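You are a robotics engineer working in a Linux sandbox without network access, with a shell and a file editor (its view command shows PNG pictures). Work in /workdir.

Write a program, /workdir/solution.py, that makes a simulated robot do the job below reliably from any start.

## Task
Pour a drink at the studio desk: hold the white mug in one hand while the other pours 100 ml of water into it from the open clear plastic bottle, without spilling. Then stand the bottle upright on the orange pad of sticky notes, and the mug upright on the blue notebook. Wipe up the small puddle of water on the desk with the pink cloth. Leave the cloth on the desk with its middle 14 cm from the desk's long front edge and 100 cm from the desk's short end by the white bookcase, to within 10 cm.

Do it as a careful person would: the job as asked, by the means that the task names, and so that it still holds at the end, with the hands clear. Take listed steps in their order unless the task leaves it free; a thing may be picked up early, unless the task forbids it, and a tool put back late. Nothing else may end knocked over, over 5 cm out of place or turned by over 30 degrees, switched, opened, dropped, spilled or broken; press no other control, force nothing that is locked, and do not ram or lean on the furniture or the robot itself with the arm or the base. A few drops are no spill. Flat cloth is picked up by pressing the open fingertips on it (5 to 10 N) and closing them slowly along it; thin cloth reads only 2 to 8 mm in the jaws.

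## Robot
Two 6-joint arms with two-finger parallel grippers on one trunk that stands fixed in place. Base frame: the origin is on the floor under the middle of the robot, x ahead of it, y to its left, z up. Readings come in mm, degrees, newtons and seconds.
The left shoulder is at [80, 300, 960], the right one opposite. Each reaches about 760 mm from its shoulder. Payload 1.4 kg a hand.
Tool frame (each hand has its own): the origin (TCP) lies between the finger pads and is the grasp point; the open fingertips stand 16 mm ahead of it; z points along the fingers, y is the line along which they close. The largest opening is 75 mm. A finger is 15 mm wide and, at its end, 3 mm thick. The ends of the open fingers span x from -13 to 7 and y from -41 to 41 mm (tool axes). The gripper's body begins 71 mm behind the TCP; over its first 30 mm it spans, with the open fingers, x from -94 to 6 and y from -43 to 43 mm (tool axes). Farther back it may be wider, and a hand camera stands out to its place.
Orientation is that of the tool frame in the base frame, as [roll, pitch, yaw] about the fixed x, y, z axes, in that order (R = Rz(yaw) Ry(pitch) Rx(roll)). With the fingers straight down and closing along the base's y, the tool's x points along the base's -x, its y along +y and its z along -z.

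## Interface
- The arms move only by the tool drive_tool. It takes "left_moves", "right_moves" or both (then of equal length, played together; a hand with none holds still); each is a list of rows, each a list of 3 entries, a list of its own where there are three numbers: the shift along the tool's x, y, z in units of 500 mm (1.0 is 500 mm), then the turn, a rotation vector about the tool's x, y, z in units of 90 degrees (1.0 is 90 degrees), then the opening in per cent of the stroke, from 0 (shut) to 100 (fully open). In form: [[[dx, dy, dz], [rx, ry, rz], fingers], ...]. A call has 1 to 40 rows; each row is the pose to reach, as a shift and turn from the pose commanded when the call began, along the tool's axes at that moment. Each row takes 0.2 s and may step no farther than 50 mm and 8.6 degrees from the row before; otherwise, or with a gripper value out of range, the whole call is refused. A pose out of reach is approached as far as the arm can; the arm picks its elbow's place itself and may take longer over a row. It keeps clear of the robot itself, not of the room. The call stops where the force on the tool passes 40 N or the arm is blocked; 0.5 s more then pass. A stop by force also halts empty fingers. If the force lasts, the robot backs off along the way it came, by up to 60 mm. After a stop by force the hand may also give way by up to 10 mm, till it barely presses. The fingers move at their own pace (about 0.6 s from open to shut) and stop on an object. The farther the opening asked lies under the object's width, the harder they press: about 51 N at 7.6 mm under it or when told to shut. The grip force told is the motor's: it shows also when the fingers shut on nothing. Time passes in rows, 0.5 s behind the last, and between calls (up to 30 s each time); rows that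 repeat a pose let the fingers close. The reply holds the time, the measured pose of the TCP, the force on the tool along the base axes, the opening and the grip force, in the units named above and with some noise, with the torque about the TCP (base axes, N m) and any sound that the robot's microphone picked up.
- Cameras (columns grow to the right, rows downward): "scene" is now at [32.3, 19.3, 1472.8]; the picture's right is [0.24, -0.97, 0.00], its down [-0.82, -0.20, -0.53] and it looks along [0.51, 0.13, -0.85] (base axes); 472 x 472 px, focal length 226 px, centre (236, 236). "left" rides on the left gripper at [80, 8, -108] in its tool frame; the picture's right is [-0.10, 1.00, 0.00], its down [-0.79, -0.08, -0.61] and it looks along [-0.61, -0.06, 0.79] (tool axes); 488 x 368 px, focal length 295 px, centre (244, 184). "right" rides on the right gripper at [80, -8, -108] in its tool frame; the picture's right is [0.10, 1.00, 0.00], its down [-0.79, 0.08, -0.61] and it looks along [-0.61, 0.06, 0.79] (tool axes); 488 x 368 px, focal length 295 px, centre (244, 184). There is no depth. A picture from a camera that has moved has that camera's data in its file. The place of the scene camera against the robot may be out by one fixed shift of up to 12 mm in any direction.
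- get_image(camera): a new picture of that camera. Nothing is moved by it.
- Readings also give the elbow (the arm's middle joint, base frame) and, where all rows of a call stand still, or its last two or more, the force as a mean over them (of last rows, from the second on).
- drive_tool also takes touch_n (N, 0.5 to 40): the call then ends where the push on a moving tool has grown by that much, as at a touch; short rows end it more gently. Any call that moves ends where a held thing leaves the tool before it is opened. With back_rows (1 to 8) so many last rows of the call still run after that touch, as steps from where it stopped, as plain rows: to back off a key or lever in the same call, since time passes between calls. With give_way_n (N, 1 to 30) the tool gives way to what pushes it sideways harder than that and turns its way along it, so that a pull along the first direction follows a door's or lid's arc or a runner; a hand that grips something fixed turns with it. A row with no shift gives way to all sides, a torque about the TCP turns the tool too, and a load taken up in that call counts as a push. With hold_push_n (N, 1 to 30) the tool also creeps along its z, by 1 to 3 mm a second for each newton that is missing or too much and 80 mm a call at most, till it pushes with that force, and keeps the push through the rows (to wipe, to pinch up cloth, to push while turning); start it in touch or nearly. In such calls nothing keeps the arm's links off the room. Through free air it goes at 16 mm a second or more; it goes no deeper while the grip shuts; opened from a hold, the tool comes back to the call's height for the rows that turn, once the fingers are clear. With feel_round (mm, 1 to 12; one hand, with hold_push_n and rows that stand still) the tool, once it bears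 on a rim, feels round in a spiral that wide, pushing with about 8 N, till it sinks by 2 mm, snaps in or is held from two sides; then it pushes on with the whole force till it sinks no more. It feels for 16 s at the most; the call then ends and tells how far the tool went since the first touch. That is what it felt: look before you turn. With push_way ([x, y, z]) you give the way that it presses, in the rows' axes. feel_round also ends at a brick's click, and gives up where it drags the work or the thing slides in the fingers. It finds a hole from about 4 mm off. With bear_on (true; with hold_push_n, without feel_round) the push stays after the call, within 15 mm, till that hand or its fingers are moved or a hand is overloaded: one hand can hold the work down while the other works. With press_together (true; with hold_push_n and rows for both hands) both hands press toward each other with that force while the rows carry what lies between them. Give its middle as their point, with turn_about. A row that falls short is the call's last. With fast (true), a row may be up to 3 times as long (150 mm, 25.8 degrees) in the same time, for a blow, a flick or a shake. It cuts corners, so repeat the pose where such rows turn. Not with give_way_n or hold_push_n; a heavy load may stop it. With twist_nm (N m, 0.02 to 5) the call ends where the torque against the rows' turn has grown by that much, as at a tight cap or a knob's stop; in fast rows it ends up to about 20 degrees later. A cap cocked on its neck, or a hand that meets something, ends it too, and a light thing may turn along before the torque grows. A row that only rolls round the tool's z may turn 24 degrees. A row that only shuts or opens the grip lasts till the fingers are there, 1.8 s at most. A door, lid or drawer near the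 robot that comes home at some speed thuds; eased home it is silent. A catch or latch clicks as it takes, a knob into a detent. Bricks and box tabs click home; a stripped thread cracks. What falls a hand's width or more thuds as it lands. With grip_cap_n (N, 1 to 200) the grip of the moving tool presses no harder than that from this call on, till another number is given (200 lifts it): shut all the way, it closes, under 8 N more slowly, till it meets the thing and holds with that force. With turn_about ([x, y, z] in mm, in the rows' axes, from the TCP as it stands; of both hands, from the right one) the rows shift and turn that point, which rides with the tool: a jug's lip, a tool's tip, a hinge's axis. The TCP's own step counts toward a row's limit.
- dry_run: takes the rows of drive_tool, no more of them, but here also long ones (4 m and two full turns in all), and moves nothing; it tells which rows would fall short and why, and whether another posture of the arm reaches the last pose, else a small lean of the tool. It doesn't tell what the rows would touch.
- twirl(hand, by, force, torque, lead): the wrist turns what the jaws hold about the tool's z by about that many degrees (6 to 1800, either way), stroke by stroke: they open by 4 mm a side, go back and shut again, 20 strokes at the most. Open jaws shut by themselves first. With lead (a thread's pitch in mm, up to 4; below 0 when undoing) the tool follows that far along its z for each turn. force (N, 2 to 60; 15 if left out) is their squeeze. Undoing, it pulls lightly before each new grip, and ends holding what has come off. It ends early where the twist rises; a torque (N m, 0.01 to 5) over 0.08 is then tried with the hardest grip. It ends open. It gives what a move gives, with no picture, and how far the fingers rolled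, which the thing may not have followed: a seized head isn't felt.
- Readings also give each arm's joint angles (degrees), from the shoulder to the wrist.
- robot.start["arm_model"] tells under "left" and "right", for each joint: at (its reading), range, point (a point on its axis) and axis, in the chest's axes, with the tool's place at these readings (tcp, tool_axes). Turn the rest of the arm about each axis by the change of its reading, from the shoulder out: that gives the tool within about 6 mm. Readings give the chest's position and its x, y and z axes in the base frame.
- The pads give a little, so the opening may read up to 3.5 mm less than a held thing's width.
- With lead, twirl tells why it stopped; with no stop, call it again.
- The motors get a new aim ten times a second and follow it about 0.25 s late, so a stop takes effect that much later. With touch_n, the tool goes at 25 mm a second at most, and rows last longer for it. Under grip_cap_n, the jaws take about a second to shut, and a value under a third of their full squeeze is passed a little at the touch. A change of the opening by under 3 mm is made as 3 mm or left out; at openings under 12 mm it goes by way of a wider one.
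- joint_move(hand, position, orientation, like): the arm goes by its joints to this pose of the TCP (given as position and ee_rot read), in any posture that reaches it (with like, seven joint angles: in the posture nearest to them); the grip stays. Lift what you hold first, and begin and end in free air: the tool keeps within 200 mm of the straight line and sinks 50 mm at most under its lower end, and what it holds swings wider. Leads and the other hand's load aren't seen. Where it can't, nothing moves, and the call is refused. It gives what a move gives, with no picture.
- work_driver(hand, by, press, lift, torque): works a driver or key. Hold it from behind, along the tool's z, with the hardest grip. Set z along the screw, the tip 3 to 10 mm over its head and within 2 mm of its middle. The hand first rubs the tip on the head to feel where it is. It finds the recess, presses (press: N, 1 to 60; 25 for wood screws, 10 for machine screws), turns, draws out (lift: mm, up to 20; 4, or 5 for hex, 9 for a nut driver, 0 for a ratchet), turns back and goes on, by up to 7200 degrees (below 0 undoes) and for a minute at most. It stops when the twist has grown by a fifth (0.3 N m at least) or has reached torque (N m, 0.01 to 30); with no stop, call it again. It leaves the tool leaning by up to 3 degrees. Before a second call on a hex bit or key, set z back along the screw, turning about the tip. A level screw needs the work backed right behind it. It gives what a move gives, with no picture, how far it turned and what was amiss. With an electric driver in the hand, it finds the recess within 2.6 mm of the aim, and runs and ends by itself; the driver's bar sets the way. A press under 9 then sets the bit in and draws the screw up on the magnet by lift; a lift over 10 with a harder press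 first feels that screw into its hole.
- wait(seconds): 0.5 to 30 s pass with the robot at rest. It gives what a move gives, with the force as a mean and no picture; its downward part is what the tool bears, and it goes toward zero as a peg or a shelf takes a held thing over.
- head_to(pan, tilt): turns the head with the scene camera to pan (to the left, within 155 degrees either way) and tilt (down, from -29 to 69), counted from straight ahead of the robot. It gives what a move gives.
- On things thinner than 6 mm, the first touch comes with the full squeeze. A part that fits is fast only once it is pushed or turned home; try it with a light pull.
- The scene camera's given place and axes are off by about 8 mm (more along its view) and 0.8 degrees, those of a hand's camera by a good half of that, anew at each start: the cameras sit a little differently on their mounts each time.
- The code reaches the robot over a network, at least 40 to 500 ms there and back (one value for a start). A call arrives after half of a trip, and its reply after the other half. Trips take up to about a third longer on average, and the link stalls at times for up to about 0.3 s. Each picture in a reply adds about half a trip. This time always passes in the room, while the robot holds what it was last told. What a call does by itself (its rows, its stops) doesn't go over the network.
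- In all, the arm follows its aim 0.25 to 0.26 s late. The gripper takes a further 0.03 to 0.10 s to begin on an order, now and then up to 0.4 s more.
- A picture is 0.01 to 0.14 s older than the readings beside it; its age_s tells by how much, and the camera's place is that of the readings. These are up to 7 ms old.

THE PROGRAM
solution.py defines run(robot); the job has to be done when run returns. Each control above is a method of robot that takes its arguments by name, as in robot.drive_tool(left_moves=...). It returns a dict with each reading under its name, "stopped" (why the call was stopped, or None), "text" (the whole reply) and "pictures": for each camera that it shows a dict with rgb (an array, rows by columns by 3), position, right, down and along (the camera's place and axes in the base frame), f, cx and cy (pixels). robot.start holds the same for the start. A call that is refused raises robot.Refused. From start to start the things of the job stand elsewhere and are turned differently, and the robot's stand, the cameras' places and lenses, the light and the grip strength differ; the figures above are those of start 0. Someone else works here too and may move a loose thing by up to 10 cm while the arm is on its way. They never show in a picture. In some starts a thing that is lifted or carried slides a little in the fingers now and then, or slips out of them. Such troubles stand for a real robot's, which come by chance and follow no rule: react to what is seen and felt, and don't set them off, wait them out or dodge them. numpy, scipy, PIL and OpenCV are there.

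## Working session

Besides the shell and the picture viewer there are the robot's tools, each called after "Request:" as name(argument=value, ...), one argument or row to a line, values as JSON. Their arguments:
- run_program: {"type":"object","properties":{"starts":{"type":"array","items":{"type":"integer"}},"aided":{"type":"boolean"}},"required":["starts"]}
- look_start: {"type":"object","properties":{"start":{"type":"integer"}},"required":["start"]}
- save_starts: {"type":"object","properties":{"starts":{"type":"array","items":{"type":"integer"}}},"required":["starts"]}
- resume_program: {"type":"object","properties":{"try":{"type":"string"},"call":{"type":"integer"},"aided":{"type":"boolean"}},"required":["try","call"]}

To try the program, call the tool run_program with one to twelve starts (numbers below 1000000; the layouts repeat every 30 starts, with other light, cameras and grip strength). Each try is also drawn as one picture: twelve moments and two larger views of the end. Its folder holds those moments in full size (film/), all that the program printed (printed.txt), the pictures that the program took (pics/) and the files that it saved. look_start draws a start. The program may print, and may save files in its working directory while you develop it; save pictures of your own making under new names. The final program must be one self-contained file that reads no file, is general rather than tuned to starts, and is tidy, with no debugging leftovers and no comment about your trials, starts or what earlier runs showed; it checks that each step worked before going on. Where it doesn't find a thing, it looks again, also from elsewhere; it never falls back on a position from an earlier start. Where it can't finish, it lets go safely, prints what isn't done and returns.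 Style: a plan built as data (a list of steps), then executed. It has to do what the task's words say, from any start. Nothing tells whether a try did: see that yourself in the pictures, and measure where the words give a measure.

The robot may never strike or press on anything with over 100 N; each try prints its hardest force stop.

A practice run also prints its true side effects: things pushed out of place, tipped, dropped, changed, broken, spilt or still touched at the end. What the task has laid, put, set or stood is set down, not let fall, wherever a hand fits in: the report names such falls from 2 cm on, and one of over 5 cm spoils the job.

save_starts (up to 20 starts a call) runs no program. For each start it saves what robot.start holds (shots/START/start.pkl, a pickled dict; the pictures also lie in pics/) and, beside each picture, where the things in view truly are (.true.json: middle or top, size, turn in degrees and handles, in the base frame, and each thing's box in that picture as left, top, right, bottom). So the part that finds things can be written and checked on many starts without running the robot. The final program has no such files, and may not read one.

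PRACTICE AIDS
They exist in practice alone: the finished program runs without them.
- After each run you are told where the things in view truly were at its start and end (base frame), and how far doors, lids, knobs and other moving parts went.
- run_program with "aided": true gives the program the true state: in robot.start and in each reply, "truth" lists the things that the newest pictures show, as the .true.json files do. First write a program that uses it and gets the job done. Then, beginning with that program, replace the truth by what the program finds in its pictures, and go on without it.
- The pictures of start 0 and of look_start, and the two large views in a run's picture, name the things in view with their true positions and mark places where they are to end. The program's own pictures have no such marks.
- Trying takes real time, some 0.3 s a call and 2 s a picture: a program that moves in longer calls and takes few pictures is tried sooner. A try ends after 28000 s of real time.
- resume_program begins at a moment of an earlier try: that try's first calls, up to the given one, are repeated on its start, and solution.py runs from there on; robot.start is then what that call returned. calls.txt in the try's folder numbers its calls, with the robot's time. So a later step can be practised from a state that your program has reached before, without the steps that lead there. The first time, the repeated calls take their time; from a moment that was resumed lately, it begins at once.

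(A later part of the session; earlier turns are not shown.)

```bash
cd /workdir && sed -n 900,1250p solution.py
```

```text
ML_PER_MM = np.pi * MUG_INNER ** 2 / 1000
RIM_GRIP = np.array([6.0, 37.0, 9.0])
BOTTLE_GRIP_HEIGHT, BOTTLE_GRIP_DEPTH, BOTTLE_GRIP_PITCH, BOTTLE_GRIP_N = 108.0, 1.0, 10.0, 30.0
GRIP_WIDTHS = {"mug": (3.0, 16.0), "bottle": (50.0, 68.0), "cloth": (1.5, 40.0)}
WEIGHTS = {"mug": 3.0, "bottle": 3.3}
SUPPORTS = {"mug": "notebook", "bottle": "pad"}
CARRY_Z = DESK_Z + 36
HEAD_VIEWS = [(0, 45), (-15, 48), (15, 50), (0, 55)]
PUDDLE_VIEWS = [(18, -50), (32, -10), (0, 10), (None, -30), (None, -65), (45, -40), (-15, -20), (None, 10)]
TRIES = 8


class Job:
    def __init__(self, robot):
        self.link = Link(robot)
        self.left, self.right, self.head = Hand(self.link, "left"), Hand(self.link, "right"), Head()
        self.hand_for = {"mug": self.left, "bottle": self.right, "cloth": self.left}
        self.survey = Survey({"left": self.left.arm, "right": self.right.arm, "scene": self.head})
        self.head_views = cycle(HEAD_VIEWS)
        self.axes, self.held, self.first_heading = {}, {}, {}
        self.handle = np.zeros(len(HANDLE_WAYS))
        self.overview = self.desk = self.steady = self.puddle = None
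        self.way_back = []
        self.miss = np.zeros(3)
        self.ml = self.tilt = self.heading = 0.0

    # ------------------------------------------------------------ where things are

    def pose_of(self, name):
        if name in self.held:
            return self.hand_for[name].tool @ self.held[name]
        return pose(np.eye(3), self.survey.place(name))

    def beyond(self, name, place):
        """How far a place lies outside the edge of the pad or the notebook."""
        outside = np.abs((place - self.survey.place(name)) @ self.axes[name])[:2] - np.array(THINGS[name].size[:2]) / 2
        return length(np.maximum(outside, 0)) + min(outside.max(), 0)

    def footing(self, place):
        """The height of what lies under a place."""
        under = [THINGS[name].origin for name in self.axes if self.beyond(name, place) < 0]
        return DESK_Z + max(under, default=0.0)

    def clearance(self, points, names):
        """How near some points come to the mug or the bottle."""
        gaps = []
        for name in names:
            body = placed(self.pose_of(name), BODIES[name])
            middle = body.mean(0)
            radius = np.linalg.norm((body - middle)[:, :2], axis=1).max()
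            aside = np.linalg.norm((points - middle)[:, :2], axis=1) - radius
            gaps.append(np.maximum(aside, points[:, 2] - body[:, 2].max()).min())
        return min(gaps)

    def doubt(self, camera):
        if camera == "scene":
            return Doubt(2, 1)
        known = sum(seen.camera == camera for seen in self.survey.sightings)
        return Doubt(12, 4) if known == 0 else Doubt(6, 3) if known < 3 else Doubt(4, 2)

    def scene(self):
        return self.head.view_of(self.link.picture("scene")).without(self.left.bodies() + self.right.bodies())

    def sight(self, view, name, reach):
        """Look for a thing within a reach of where it should be; tell whether it was seen."""
        return (self.sight_round if name in BODIES else self.sight_flat)(view, name, reach)

    def sight_round(self, view, name, reach):
        """Look for the standing mug or bottle, and take it into the survey."""
        thing, near = THINGS[name], self.survey.place(name)
        fit = thing.find(view, at(near, self.footing(near) + thing.origin), reach, self.doubt(view.camera))
        if fit.score < thing.least:
            return False
        spot = self.survey.spot_of.get(name)
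        level = self.footing(fit.centre) + thing.origin
        self.survey.add(name, view, fit.centre, fit.axes[:, 2], level, 30.0 if view.camera == "scene" else thing.lean)
        if name == "mug":
            self.handle = handle_evidence(view, fit.centre) + self.handle * (self.survey.spot_of[name] == spot)
        return True

    def sight_flat(self, view, name, reach):
        """Look for the pad or the notebook. A view that shows only part of it just tells whether it has been moved."""
        thing, near = THINGS[name], at(self.survey.place(name), DESK_Z + THINGS[name].origin)
        view = view.without(placed(self.pose_of(other), body) for other, body in BODIES.items())
        fit = thing.find(view, near, reach, self.doubt(view.camera))
        if fit.score < thing.least:
            return False
        if fit.score > thing.least + 0.35 and not self.held:
            self.survey.add(name, view, fit.centre, UP, near[2], thing.lean)
        elif name not in self.axes or (fit.score > thing.least + 0.15 and length(fit.centre - near) > 18):
            self.survey.expect(name, at(fit.centre, near[2]))
        else:
            return True
        self.axes[name] = fit.axes
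        return True

    def park(self, hand):
        way = 25 if hand is self.left else -35
        hand.swing(pose(pointing(way), hand.arm.foot + 300 * toward(way) + 1000 * UP))

    def lookout(self, name, aside=0.0):
        """A pose high over the desk from which the camera of the hand that takes a thing sees it."""
        foot, place = self.hand_for[name].arm.foot, at(self.survey.place(name), 0)
        way = bearing(place - foot) + aside
        back, pitch = (170, 60) if name == "bottle" else (90, 75)
        return pose(pointing(way, pitch), at(place - max(back, length(place - foot) - 430) * toward(way), 1010))

    def locate(self, name):
        """Find the mug or the bottle with its hand's camera; failing that, by way of the scene camera."""
        hand = self.hand_for[name]
        for aside in (0, 20, -20):
            hand.swing(self.lookout(name, aside))
            view = hand.look()
            if self.sight(view, name, 130):
                return view
            self.park(hand)
            self.sight(self.scene(), name, 400)
        raise Trouble(f"the {name} was not found")

    def look_round(self):
        self.park(self.left)
        self.park(self.right)
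        pan, tilt = next(self.head_views)
        self.link.call("head_to", pan=pan, tilt=tilt)
        self.overview = self.link.picture("scene")
        if find_desk(self.head.view_of(self.overview))[1] < 0.35:
            raise Trouble("the edges of the desk were not found")
        for name in THINGS:
            if not self.sight(self.head.view_of(self.overview), name, 450):
                raise Trouble(f"the {name} was not found")

    def learn_hand(self, name, others):
        """Find a hand's fingers against its camera, and its arm's errors from a few looks at things."""
        hand = self.hand_for[name]
        pictures = [self.link.picture(hand.name)]
        for aside in (-25, 25, 0):
            hand.swing(self.lookout(name, aside))
            pictures.append(self.link.picture(hand.name))
        views = [View(picture, camera_pose(picture), hand.name, None) for picture in pictures]
        shift, score = fit_fingers(views, hand.given_mount)
        if score < 0.25:
            raise Trouble(f"the {hand.name} fingers were not made out")
        hand.mount = shifted(hand.given_mount, -shift)
        found = 0
        for picture in pictures[1:]:
            found += self.sight(hand.view_of(picture), name, 130)
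            for other in others:
                self.sight(hand.view_of(picture), other, 35)
        if found < 2:
            self.locate(name)
            raise Trouble(f"the {name} was seen too seldom")

    def learn_hands(self):
        self.learn_hand("bottle", ("mug", "pad"))
        self.park(self.right)
        self.learn_hand("mug", ("bottle",))
        self.desk = find_desk(self.head.view_of(self.overview))[0]

    # ------------------------------------------------------------ holding mug and bottle

    def holding(self, name, foot, heading):
        """The tool's pose that holds the mug or the bottle upright with its foot at a place."""
        return pose(turn(heading * UP), foot + THINGS[name].origin * UP) @ np.linalg.inv(self.held[name])

    def heading_of(self, name):
        return bearing(self.pose_of(name)[:3, 0])

    def gripped(self, name):
        low, high = GRIP_WIDTHS[name]
        return low < self.hand_for[name].width < high

    def check_grip(self, name, view=None):
        """Make sure that a thing is in the hand and see how it sits there; a given view may show only part of it."""
        hand, thing = self.hand_for[name], THINGS[name]
        if not self.gripped(name):
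            raise Trouble(f"the {name} is not in the hand")
        gain = 0.08 if view or name == "bottle" else 0.0
        view = view or hand.look()
        tool = hand.arm.tool(view.reading)
        T = tool @ self.held[name]
        fit = thing.refine(view, T[:3, 3], T[:3, 2], (2.5, 1.5, 3) if name == "bottle" else 4, 2.5)
        if name == "bottle" or fit.score < 0.5:
            fit = best_of([fit, thing.in_jaws(view, T[:3, 3], T[:3, 2])])
        if name == "mug" and fit.score < 0.45:
            fit = best_of([fit, thing.close_by(view, T[:3, 3], T[:3, 2], 8, 22)])
        seen = pose(upright(fit.axes[:, 2]).T @ upright(T[:3, 2]) @ T[:3, :3], fit.centre)
        if fit.score > max(thing.least - 0.08, thing.score(view, T[:3, 3], T[:3, 2]) + gain):
            self.held[name] = np.linalg.inv(tool) @ seen

    def bear(self, name):
        poured = self.ml / 100 * (1 if name == "mug" else -1)
        self.hand_for[name].bear(WEIGHTS[name] + poured, placed(self.held[name], (50 - THINGS[name].origin) * UP))

    def lift(self, name):
        """Take the weight of a thing that has just been gripped, and raise it."""
        hand, foot = self.hand_for[name], self.survey.place(name) - THINGS[name].origin * UP
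        self.check_grip(name)
        self.first_heading[name] = self.heading_of(name)
        self.bear(name)
        hand.way_out = []
        raised = shifted(hand.tool, max(CARRY_Z - foot[2], 20) * UP)
        nearer = [shifted(raised, back * normed(at(hand.arm.foot - foot, 0))) for back in range(0, 31, 5)]
        hand.settle(next(filter(hand.arm.can_reach, nearer), nearer[-1]), within=4, speed=70)
        self.check_grip(name)

    def carry(self, name, place, heading, z=CARRY_Z):
        self.hand_for[name].settle(self.holding(name, at(place, z), heading), within=4, speed=130)
        self.check_grip(name)

    def stand(self, name, place):
        """Lower a thing that hangs over a place, let the place take its weight, and leave it."""
        hand, heading = self.hand_for[name], self.heading_of(name)
        foot = at(place, self.footing(place))
        hand.settle(self.holding(name, foot + 10 * UP, heading), speed=60)
        down = self.holding(name, foot - UP, heading)
        hand.move(down, speed=25, touching=True)
        hand.bear(0.0)
        hand.move(down, speed=25, touching=True)
        self.release(name)

    def release(self, name):
        hand, T = self.hand_for[name], self.pose_of(name)
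        origin = THINGS[name].origin if name in THINGS else 0.0
        self.survey.expect(name, at(T[:3, 3], self.footing(T[:3, 3]) + origin))
        del self.held[name]
        hand.relax()
        hand.fingers(*np.linspace(hand.width + 5, STROKE, 5), STROKE, STROKE)
        if name == "bottle":
            back = -toward(bearing(T[:3, 0]))
            hand.way_out = [shifted(hand.tool, 20 * back + 10 * UP), shifted(hand.tool, 70 * back + 20 * UP),
                            self.bottle_pose(25, 130, 40)]
        else:
            clear = backed(hand.tool, 50)
            hand.way_out = [clear, hand.downward(at(clear[:3, 3], 960), bearing(T[:3, 0]))]
        hand.back_out()

    def put_back(self, name):
        place = self.survey.place(name)
        self.carry(name, place, self.first_heading[name])
        self.stand(name, place)

    def end_place(self, name):
        """Place and heading at which a held thing is to end: the middle of its support, or the nearest in reach."""
        arm, middle = self.hand_for[name].arm, self.survey.place(SUPPORTS[name])
        way = bearing(middle - arm.foot)
        heading = self.mug_heading() if name == "mug" else way
        for short in range(0, 25, 2):
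            place = middle - short * toward(way)
            if all(arm.can_reach(self.holding(name, at(place, z), heading), 0.5) for z in (middle[2], CARRY_Z)):
                break
        return place, heading

    def make_room(self, name):
        """Carry the mug or the bottle, if it is held, to hang over the place where it is to end."""
        if name in self.held:
            self.carry(name, *self.end_place(name), CARRY_Z + 4 * (name == "mug"))

    # ------------------------------------------------------------ taking the mug

    def rim_pose(self, wall, pitch):
        return pose(pointing(wall - 90, pitch), self.survey.place("mug") + pointing(wall - 90) @ RIM_GRIP)

    def rim_grasp(self):
        """The steepest pinch on the rim that is in reach and clear, best with the handle away from the bottle."""
        arm, handle = self.left.arm, HANDLE_WAYS[np.argmax(self.handle)]
        best = bearing(self.survey.place("mug") - arm.foot) + 145
        walls = [wall for wall in best + np.arange(-115, 50, 10) if abs(wrapped(handle - wall)) >= 50]
        walls.sort(key=lambda wall: abs(wall - best) + 3 * max(0, 50 - abs(wrapped(handle - wall - 168))))
        for pitch in range(90, 30, -5):
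            for wall in walls:
                grasp = self.rim_pose(wall, pitch)
                if self.clearance(placed(grasp, HAND_HULL), ["bottle"]) > 15 and arm.can_reach(shifted(grasp, 15 * UP)):
                    return wall, pitch
        raise Trouble("the mug is out of reach")

    def pinch_mug(self):
        hand = self.left
        self.locate("mug")
        wall, pitch = self.rim_grasp()
        hand.way_out = [hand.downward(at(backed(self.rim_pose(wall, pitch), 60)[:3, 3], 985), wall - 90)]
        hand.swing(hand.way_out[0])
        for back in (60, 45, 45):
            rim = self.survey.place("mug")
            hand.settle(backed(self.rim_pose(wall, pitch), back))
            if not self.sight(hand.look(), "mug", 130) or length(self.survey.place("mug") - rim) > 20:
                raise Trouble("the mug is no longer where it was")
            if back < 60 and length(self.survey.place("mug") - rim) < 3:
                break
        grasp = self.rim_pose(wall, pitch)
        hand.way_out.insert(0, backed(grasp, 45))
        hand.move(grasp, speed=70)
        rim, view = self.survey.place("mug"), hand.look()
        fit = THINGS["mug"].refine(view, rim, UP, 5, 2)
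        if fit.score < 0.4 or length(fit.centre - rim) > 12:
            raise Trouble("the mug's rim is not between the fingers")
        hand.fingers(60, 45, 30, 22, 15, 0, 0, 0)
        self.held["mug"] = np.linalg.inv(hand.tool) @ pose(turn((wall - 90) * UP), fit.centre)
        self.handle = np.roll(self.handle, -round((wall - 90) / 5))
        self.lift("mug")
        return pitch

    def free_spot(self):
        """A place on the bare desk where the left hand reaches the mug from straight above."""
        def room(place):
            in_front_strip = 110 - abs(placed(np.linalg.inv(self.desk), place)[1] - 130)
            gaps = [self.beyond(name, place) for name in self.axes] + [self.clearance(place[None], ["bottle"]) - 30]
            return min(*gaps, in_front_strip, 70) - 0.01 * length(place - self.pose_of("mug")[:3, 3])

        foot = at(self.left.arm.foot, DESK_Z)
        return max((foot + far * toward(way) for far in range(430, 511, 20) for way in range(-60, 10, 2)), key=room)

    def take_mug(self):
        """The camera sees into the mug only from straight above, so a far mug is first brought nearer."""
        self.make_room("bottle")
        if self.pinch_mug() < 80:
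            spot = self.free_spot()
            self.carry("mug", spot, self.heading_of("mug"))
            self.stand("mug", spot)
            self.pinch_mug()

    def mug_heading(self):
        """The heading over the notebook that turns the mug's handle away from where the cloth is used and left."""
        place = self.survey.place("notebook")
        away = bearing(-self.desk[:3, 0] - self.desk[:3, 1]) - HANDLE_WAYS[np.argmax(self.handle)]
        headings = bearing(place - self.left.arm.foot) + np.arange(-60, 76, 15)
        return min(headings, key=lambda heading: max(abs(wrapped(heading - away)), 70) + 0.1 * abs(heading - 30))

    # ------------------------------------------------------------ taking the bottle

    def bottle_pose(self, pitch, back=0.0, up=0.0):
        place = self.survey.place("bottle")
        heading = bearing(place - self.right.arm.foot)
        R = pointing(heading, pitch)
        return pose(R, place + (BOTTLE_GRIP_HEIGHT + up) * UP + BOTTLE_GRIP_DEPTH * R[:, 2] - back * toward(heading))

    def take_bottle(self):
        hand = self.right
        self.make_room("mug")
        self.sight(self.locate("bottle"), "pad", 130)
        for pitch, back, up in [(25, 130, 40), (BOTTLE_GRIP_PITCH, 100, 16)] + 2 * [(BOTTLE_GRIP_PITCH, 62, 10)]:
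            place = self.survey.place("bottle")
            hand.way_out.insert(0, self.bottle_pose(pitch, back, up))
            hand.settle(hand.way_out[0], within=4 if back > 70 else 2)
            if not self.sight(hand.look(), "bottle", 130) or length(self.survey.place("bottle") - place) > 20:
                raise Trouble("the bottle is no longer where it was")
            if back < 70 and length(self.survey.place("bottle") - place) < 1.5:
                break
        place, grasp = self.survey.place("bottle"), self.bottle_pose(BOTTLE_GRIP_PITCH)
        hand.move(grasp, speed=60)
        view = hand.look()
        fit = THINGS["bottle"].refine(view, place, UP, 5, 2)
```

```bash
cd /workdir && sed -n 1250,1580p solution.py; ls runs | tail -20
```

```text
        fit = THINGS["bottle"].refine(view, place, UP, 5, 2)
        if fit.score < 0.35:
            raise Trouble("the bottle is not between the fingers")
        hand.fingers(*[0] * 8, grip_cap_n=BOTTLE_GRIP_N)
        self.held["bottle"] = np.linalg.inv(hand.tool) @ pose(turn(bearing(place - hand.arm.foot) * UP), place)
        self.held["bottle"][1, 3] = 0.0
        self.lift("bottle")

    # ------------------------------------------------------------ pouring

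    def tipped(self, lip, tilt):
        """The right tool's pose that tips the bottle to the left of the pouring heading, with its lip at a place."""
        spin = 22 * min(1, tilt / 70)
        R = turn(self.heading * UP) @ turn([-tilt, 0, 0]) @ turn([0, 0, spin])
        return pose(R, lip - R @ (BOTTLE_H * UP + 12 * toward(90 - spin))) @ np.linalg.inv(self.held["bottle"])

    def over_rim(self, rim, short, tilt):
        """The right tool's pose that has the tipped bottle's lip above a rim, short of its middle."""
        above = np.interp(tilt, (66, 72, 85, 100), (39, 34, 27, 23))
        return self.tipped(rim + turn(self.heading * UP) @ (-4, -short, above) - self.miss, tilt)

    def measure(self, view):
        """The water in the held mug, in ml; none shows where its edge is not seen."""
        level, clearness = water_level(view, self.left.arm.tool(view.reading) @ self.held["mug"])
        return (level - MUG_FLOOR) * ML_PER_MM if clearness > 0.35 else 0.0

    def sight_neck(self, view, reach=0):
        """Learn how far the left camera sees the bottle's neck from where the right arm has it."""
        T = self.pose_of("bottle")
        ring = placed(T, np.mean(RING) * UP) + self.miss
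        fit = NECK.refine(view, ring, T[:3, 2], 4, 2)
        if reach or fit.score < NECK.least + 0.1:
            fit = best_of([fit, NECK.close_by(view, ring, T[:3, 2], 2, reach or 20)])
        if fit.score < NECK.least:
            return False
        change = fit.centre - ring
        self.miss = self.miss + change * (1.0 if reach else 0.6 if length(change) > 3.5 else 0.0)
        return True

    def check_seat(self):
        """A bottle that has slid far in the fingers would bring the hand too near the mug, so it is taken anew."""
        neck, place = BOTTLE_H * UP, self.survey.place("bottle")
        meant = placed(np.linalg.inv(self.bottle_pose(BOTTLE_GRIP_PITCH)), place + neck)
        if length(placed(self.held["bottle"], neck) - meant) > 20:
            self.put_back("bottle")
            raise Trouble("the bottle has slid in the fingers")

    def meet(self):
        """Tip the bottle to short of pouring, then bring the mug under its lip along the left camera's sight."""
        front = placed(self.desk, np.column_stack([np.arange(-1300, -700, 5.0), np.full(120, 140), np.zeros(120)]))
        spot = min(front, key=lambda place: abs(length(at(place, 0) - self.left.arm.foot) - 440))
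        self.heading, self.miss = bearing(spot - self.right.arm.foot) - 8, np.zeros(3)
        side, rim = toward(self.heading + 90), at(spot, CARRY_Z + MUG_H)
        self.carry("bottle", spot - 200 * side, self.heading)
        self.check_seat()
        meeting = self.holding("mug", at(spot, CARRY_Z), self.heading - 15)
        sight = normed(rim - 36 * side + 40 * UP - (meeting @ self.left.mount)[:3, 3])
        self.carry("mug", spot - 80 * sight, self.heading - 15, CARRY_Z - 80 * sight[2])
        tilts = np.linspace(0, 60, 13)
        lips = zip(np.interp(tilts, (0, 60), (188, 62)), np.interp(tilts, (0, 30, 60), (118, 100, 54)), tilts)
        tipping = [self.tipped(rim - short * side + above * UP, tilt) for short, above, tilt in lips]
        self.way_back = tipping[::-1]
        self.right.move(*tipping, self.over_rim(rim, 24, 68), speed=130)
        for back, short, tilt, reach in ((80, 24, 68, 42), (80, 22, 68, 12), (40, 18, 70, 0), (0, 15, 72, 0)):
            self.right.settle(self.over_rim(rim, short, tilt), speed=60)
            foot = at(spot, CARRY_Z) - back * sight
            self.left.settle(self.holding("mug", foot, self.heading - 15), within=3, speed=60)
            view = self.left.look().without([placed(self.pose_of("mug"), BODIES["mug"])] if reach else [])
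            if not self.sight_neck(view, reach):
                raise Trouble("the bottle's neck is not seen over the mug")
        self.way_back[:0] = [self.over_rim(rim, 15, 72), self.over_rim(rim + 6 * UP, 40, 66)]

    def hold_tilt(self, tilt, seconds):
        """Hold the bottle over the mug at a tilt; then read the water and see where the neck is."""
        pushed = at((self.left.tool - self.steady)[:2, 3], 0)
        if length(pushed) > 10 or not self.gripped("bottle") or tilt > 104:
            raise Trouble("the bottle does not pour as it should")
        self.right.move(self.over_rim(self.pose_of("mug")[:3, 3] - pushed, 15, tilt), speed=60)
        self.link.call("wait", seconds=seconds)
        view = self.left.look()
        past_hand = view.without([placed(self.right.tool, HAND_BODY) + self.miss])
        self.check_grip("mug", past_hand.without([placed(self.pose_of("bottle"), BODIES["bottle"]) + self.miss]))
        self.ml = self.measure(past_hand) or self.ml
        return view

    def let_flow(self, tilt):
        """Tip by small steps, the smaller the fuller the mug and the faster its water rises, till it reads full."""
        unseen = 0
        while True:
            before = self.ml
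            view = self.hold_tilt(tilt, 0.6)
            self.tilt, rise = max(self.tilt, tilt), self.ml - before
            if self.ml + rise / 2 > DRINK_ML:
                return tilt
            unseen = 0 if self.sight_neck(view) else unseen + 1
            if unseen > 2:
                raise Trouble("the bottle's neck is no longer seen over the mug")
            if not unseen:
                longest = 1.5 if tilt < 80 and not self.ml else 1.0
                tilt += np.clip((DRINK_ML - self.ml - 2 * rise) / 40, 0.2 * (rise < 2), longest)

    def pour(self):
        """Running water reads too high, so each reading of full is checked with the bottle tipped back a little."""
        self.meet()
        self.steady, tilt = self.left.tool, 72.0
        while self.ml and tilt < self.tilt - 5:
            tilt += 2
            self.sight_neck(self.hold_tilt(tilt, 0.5))
        while self.ml < DRINK_ML - 2.5:
            tilt = self.let_flow(tilt)
            self.hold_tilt(tilt - 3.5, 2.0)
        self.right.move(self.way_back.pop(0), speed=120)
        self.right.move(self.way_back.pop(0), self.way_back[0], speed=100)
        self.sight(self.scene(), "pad", 130)
        self.tip_back()
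        self.check_grip("mug")
        self.ml = self.measure(self.left.look()) or self.ml
        if self.ml < DRINK_ML - 7:
            raise Trouble(f"the mug holds only {self.ml:.0f} ml")

    def tip_back(self):
        poses, self.way_back = self.way_back, []
        if poses:
            self.right.move(*poses, speed=130)

    # ------------------------------------------------------------ standing them in their places

    def stand_on(self, name, margin):
        """Stand a thing on its support, and see that its middle is a margin inside the edge."""
        hand, support = self.hand_for[name], SUPPORTS[name]
        for _ in range(3):
            place = self.survey.place(support)
            self.make_room(name)
            self.sight(self.scene() if name == "bottle" else hand.look(), support, 130)
            if length(self.survey.place(support) - place) < 5:
                break
        self.stand(name, self.end_place(name)[0])
        self.sight(self.locate(name), support, 130)
        if self.beyond(support, self.survey.place(name)) > -margin:
            raise Trouble(f"the {name} does not stand well on the {support}")

    def stand_bottle(self):
        self.make_room("mug")
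        self.stand_on("bottle", 12)
        self.park(self.right)

    def stand_mug(self):
        self.stand_on("mug", MUG_R)

    # ------------------------------------------------------------ the cloth

    def find_puddle(self):
        """Water shows faintly, so look from several sides; a view with no bearing aims at the likeliest place."""
        hand = self.left
        places = grid(at(hand.arm.foot + 380 * toward(15), DESK_Z), 300, 7.0)
        evidence, likeliest = [], None
        for way, heading in PUDDLE_VIEWS:
            over = hand.arm.foot + 340 * toward(way) if way is not None else likeliest - 60 * toward(heading)
            outward = at(over - hand.arm.foot, 0)
            over = hand.arm.foot + np.clip(length(outward), 250, 370) * normed(outward)
            hand.swing(pose(pointing(heading), at(over, 1000)))
            evidence.append(puddle_evidence(hand.look(), places))
            best = np.sort(evidence, 0)[-3:].mean(0)
            likeliest = places[np.argmax(best)]
            near = np.linalg.norm(places - likeliest, axis=1)
            if len(evidence) >= 3 and best.max() > max(0.33, best[near > 70].max() + 0.3 - 0.035 * len(evidence)):
                self.puddle = places[(near < 30) & (best > 0.8 * best.max())].mean(0)
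                return
        raise Trouble("the puddle was not found")

    def sight_cloth(self, view):
        patch = cloth_patch(view)
        if len(patch) > 300:
            self.survey.expect("cloth", patch.mean(0))
        return len(patch) > 300

    def locate_cloth(self):
        hand = self.left
        if "cloth" in self.survey.expected:
            hand.swing(self.lookout("cloth"))
            if self.sight_cloth(hand.look()):
                return
        for way in (35, 0, -35, 70):
            hand.swing(pose(pointing(way), hand.arm.foot + 330 * toward(way) + 1000 * UP))
            if self.sight_cloth(hand.look()):
                return
        raise Trouble("the cloth was not found")

    def take_cloth(self):
        hand = self.left
        self.locate_cloth()
        for height, short in ((150, 60), (45, 0)):
            middle = self.survey.place("cloth")
            outward, heading = at(middle - hand.arm.foot, 0), self.clear_heading(middle)
            spot = at(middle - np.clip(length(outward) - 520, 0, 40) * normed(outward), self.footing(middle))
            hand.way_out = [hand.downward(at(spot - 60 * normed(outward), 960), heading)]
            hand.move(hand.downward(spot - short * toward(heading) + height * UP, heading))
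            if not self.sight_cloth(hand.look()) or length(self.survey.place("cloth") - middle) > 35:
                raise Trouble("the cloth is no longer where it was")
        down = hand.downward(spot + 3 * UP, heading)
        hand.way_out.insert(0, shifted(down, 50 * UP))
        hand.move(down, speed=60, touching=True)
        hand.bear(-6.5, TIPS)
        hand.move(down, speed=60, touching=True)
        hand.fingers(*np.linspace(70, 0, 15), 0, 0, 0)
        hand.bear(0.0)
        self.held["cloth"] = np.linalg.inv(hand.tool) @ pose(turn(heading * UP), middle)
        hand.way_out = []
        hand.move(shifted(down, 50 * UP), hand.downward(spot + 120 * UP, heading), speed=80, touching=True)
        self.check_cloth()

    def check_cloth(self):
        if not self.gripped("cloth"):
            raise Trouble("the cloth is not in the hand")

    def clear_heading(self, place):
        """The heading of the left hand that keeps it best off the mug and the bottle while it is down at a place."""
        def room(heading):
            points = placed(pose(pointing(heading), place + TIPS), HAND_HULL)
            return min(self.clearance(points, BODIES), 110) - 0.1 * abs(heading - straight)

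        straight = bearing(place - self.left.arm.foot)
        return max(straight + np.arange(-90, 91, 10), key=room)

    def wipe(self):
        hand, heading = self.left, self.clear_heading(self.puddle)
        down = hand.downward(self.puddle + 7 * UP, heading, spare=50)
        over = hand.downward(self.puddle + 120 * UP, heading)
        hand.move(over, speed=150)
        self.check_cloth()
        hand.move(down, speed=100, touching=True)
        hand.bear(-4.0, TIPS)
        spiral = [min(33, angle / 10, (1380 - angle) / 10) * toward(angle) for angle in range(0, 1381, 30)]
        hand.move(*[shifted(down, shift) for shift in spiral], speed=80, touching=True)
        hand.bear(0.0)
        hand.move(over, speed=100, touching=True)
        self.check_cloth()
        heading = bearing(self.puddle - hand.arm.foot)
        beside = self.puddle + turn(heading * UP) @ (-30, 130, 190)
        hand.move(hand.downward(beside, heading), speed=150)
        left_over = puddle_evidence(hand.look(), grid(self.puddle, 25, 5.0)).max()
        if left_over > 0.4:
            raise Trouble("the puddle is still there")

    def lay_cloth(self):
        hand, goal = self.left, placed(self.desk, CLOTH_GOAL)

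        def room(place):
            gap = min(self.beyond("notebook", place), self.clearance(place[None], BODIES))
            return min(gap, 115) - 0.6 * length(place - goal)

        shifts = [(x, y, 0) for x in range(-30, 41, 10) for y in (0, 10, 20)]
        middle = max(placed(self.desk, np.add(CLOTH_GOAL, shifts)), key=room)
        heading = self.clear_heading(middle)
        spot = middle - at(pointing(heading) @ self.held["cloth"][:3, 3], 0)
        hand.move(hand.downward(self.puddle + 200 * UP, heading), hand.downward(spot + 200 * UP, heading), speed=150)
        self.check_cloth()
        hand.move(*[hand.downward(spot + z * UP, heading) for z in (70, 10)], speed=100, touching=True)
        self.release("cloth")
        self.locate_cloth()
        if length(self.survey.place("cloth") - goal) > 65:
            raise Trouble("the cloth lies too far from its place")
        self.park(hand)

    # ------------------------------------------------------------ carrying out steps

    def recover(self):
        """After a trouble: bottle upright, lost things given up, and empty hands open and away from things."""
        with suppress(Trouble):
            self.tip_back()
        for name in [name for name in self.held if not self.gripped(name)]:
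            with suppress(Trouble):
                self.release(name)
        for hand in (self.left, self.right):
            if not any(self.hand_for[name] is hand for name in self.held):
                with suppress(Trouble):
                    hand.bear(0.0)
                    hand.back_out()

    def carry_out(self, step):
        take = {"mug": self.take_mug, "bottle": self.take_bottle, "cloth": self.take_cloth}
        for _ in range(TRIES):
            try:
                for name in step.holds:
                    if name not in self.held:
                        take[name]()
                step.act(self)
                return True
            except Trouble as trouble:
                print(f"{step.what}: {trouble}")
                self.recover()
        return False

    def let_go(self):
        """Put what is still held back where it was taken."""
        for name in list(self.held):
            hand, place = self.hand_for[name], self.survey.place(name)
            with suppress(Trouble):
                if name == "cloth":
                    heading = self.heading_of(name)
                    hand.move(*[hand.downward(at(place, DESK_Z + z), heading) for z in (200, 10)], touching=True)
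                    self.release(name)
                else:
                    self.put_back(name)
                self.park(hand)


Step = namedtuple("Step", "what holds act")

PLAN = [
    Step("look over the desk", (), Job.look_round),
    Step("check the arms against their cameras", (), Job.learn_hands),
    Step("pour 100 ml into the mug", ("mug", "bottle"), Job.pour),
    Step("stand the bottle on the pad", ("bottle",), Job.stand_bottle),
    Step("stand the mug on the notebook", ("mug",), Job.stand_mug),
    Step("find the puddle", (), Job.find_puddle),
    Step("wipe up the puddle", ("cloth",), Job.wipe),
    Step("leave the cloth in its place", ("cloth",), Job.lay_cloth),
]


def run(robot):
    job = Job(robot)
    for number, step in enumerate(PLAN):
        if not job.carry_out(step):
            job.let_go()
            print("Not done: " + "; ".join(later.what for later in PLAN[number:]))
            return
    print(f"Done; the mug holds about {job.ml:.0f} ml.")
017_start4
017_start6
017_start9
018_start6
019_start25
020_start23
021_start61
021_start70
021_start72
021_start74
021_start75
021_start76
021_start77
021_start79
021_start84
021_start87
021_start88
021_start89
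022_start61
022_start72
```

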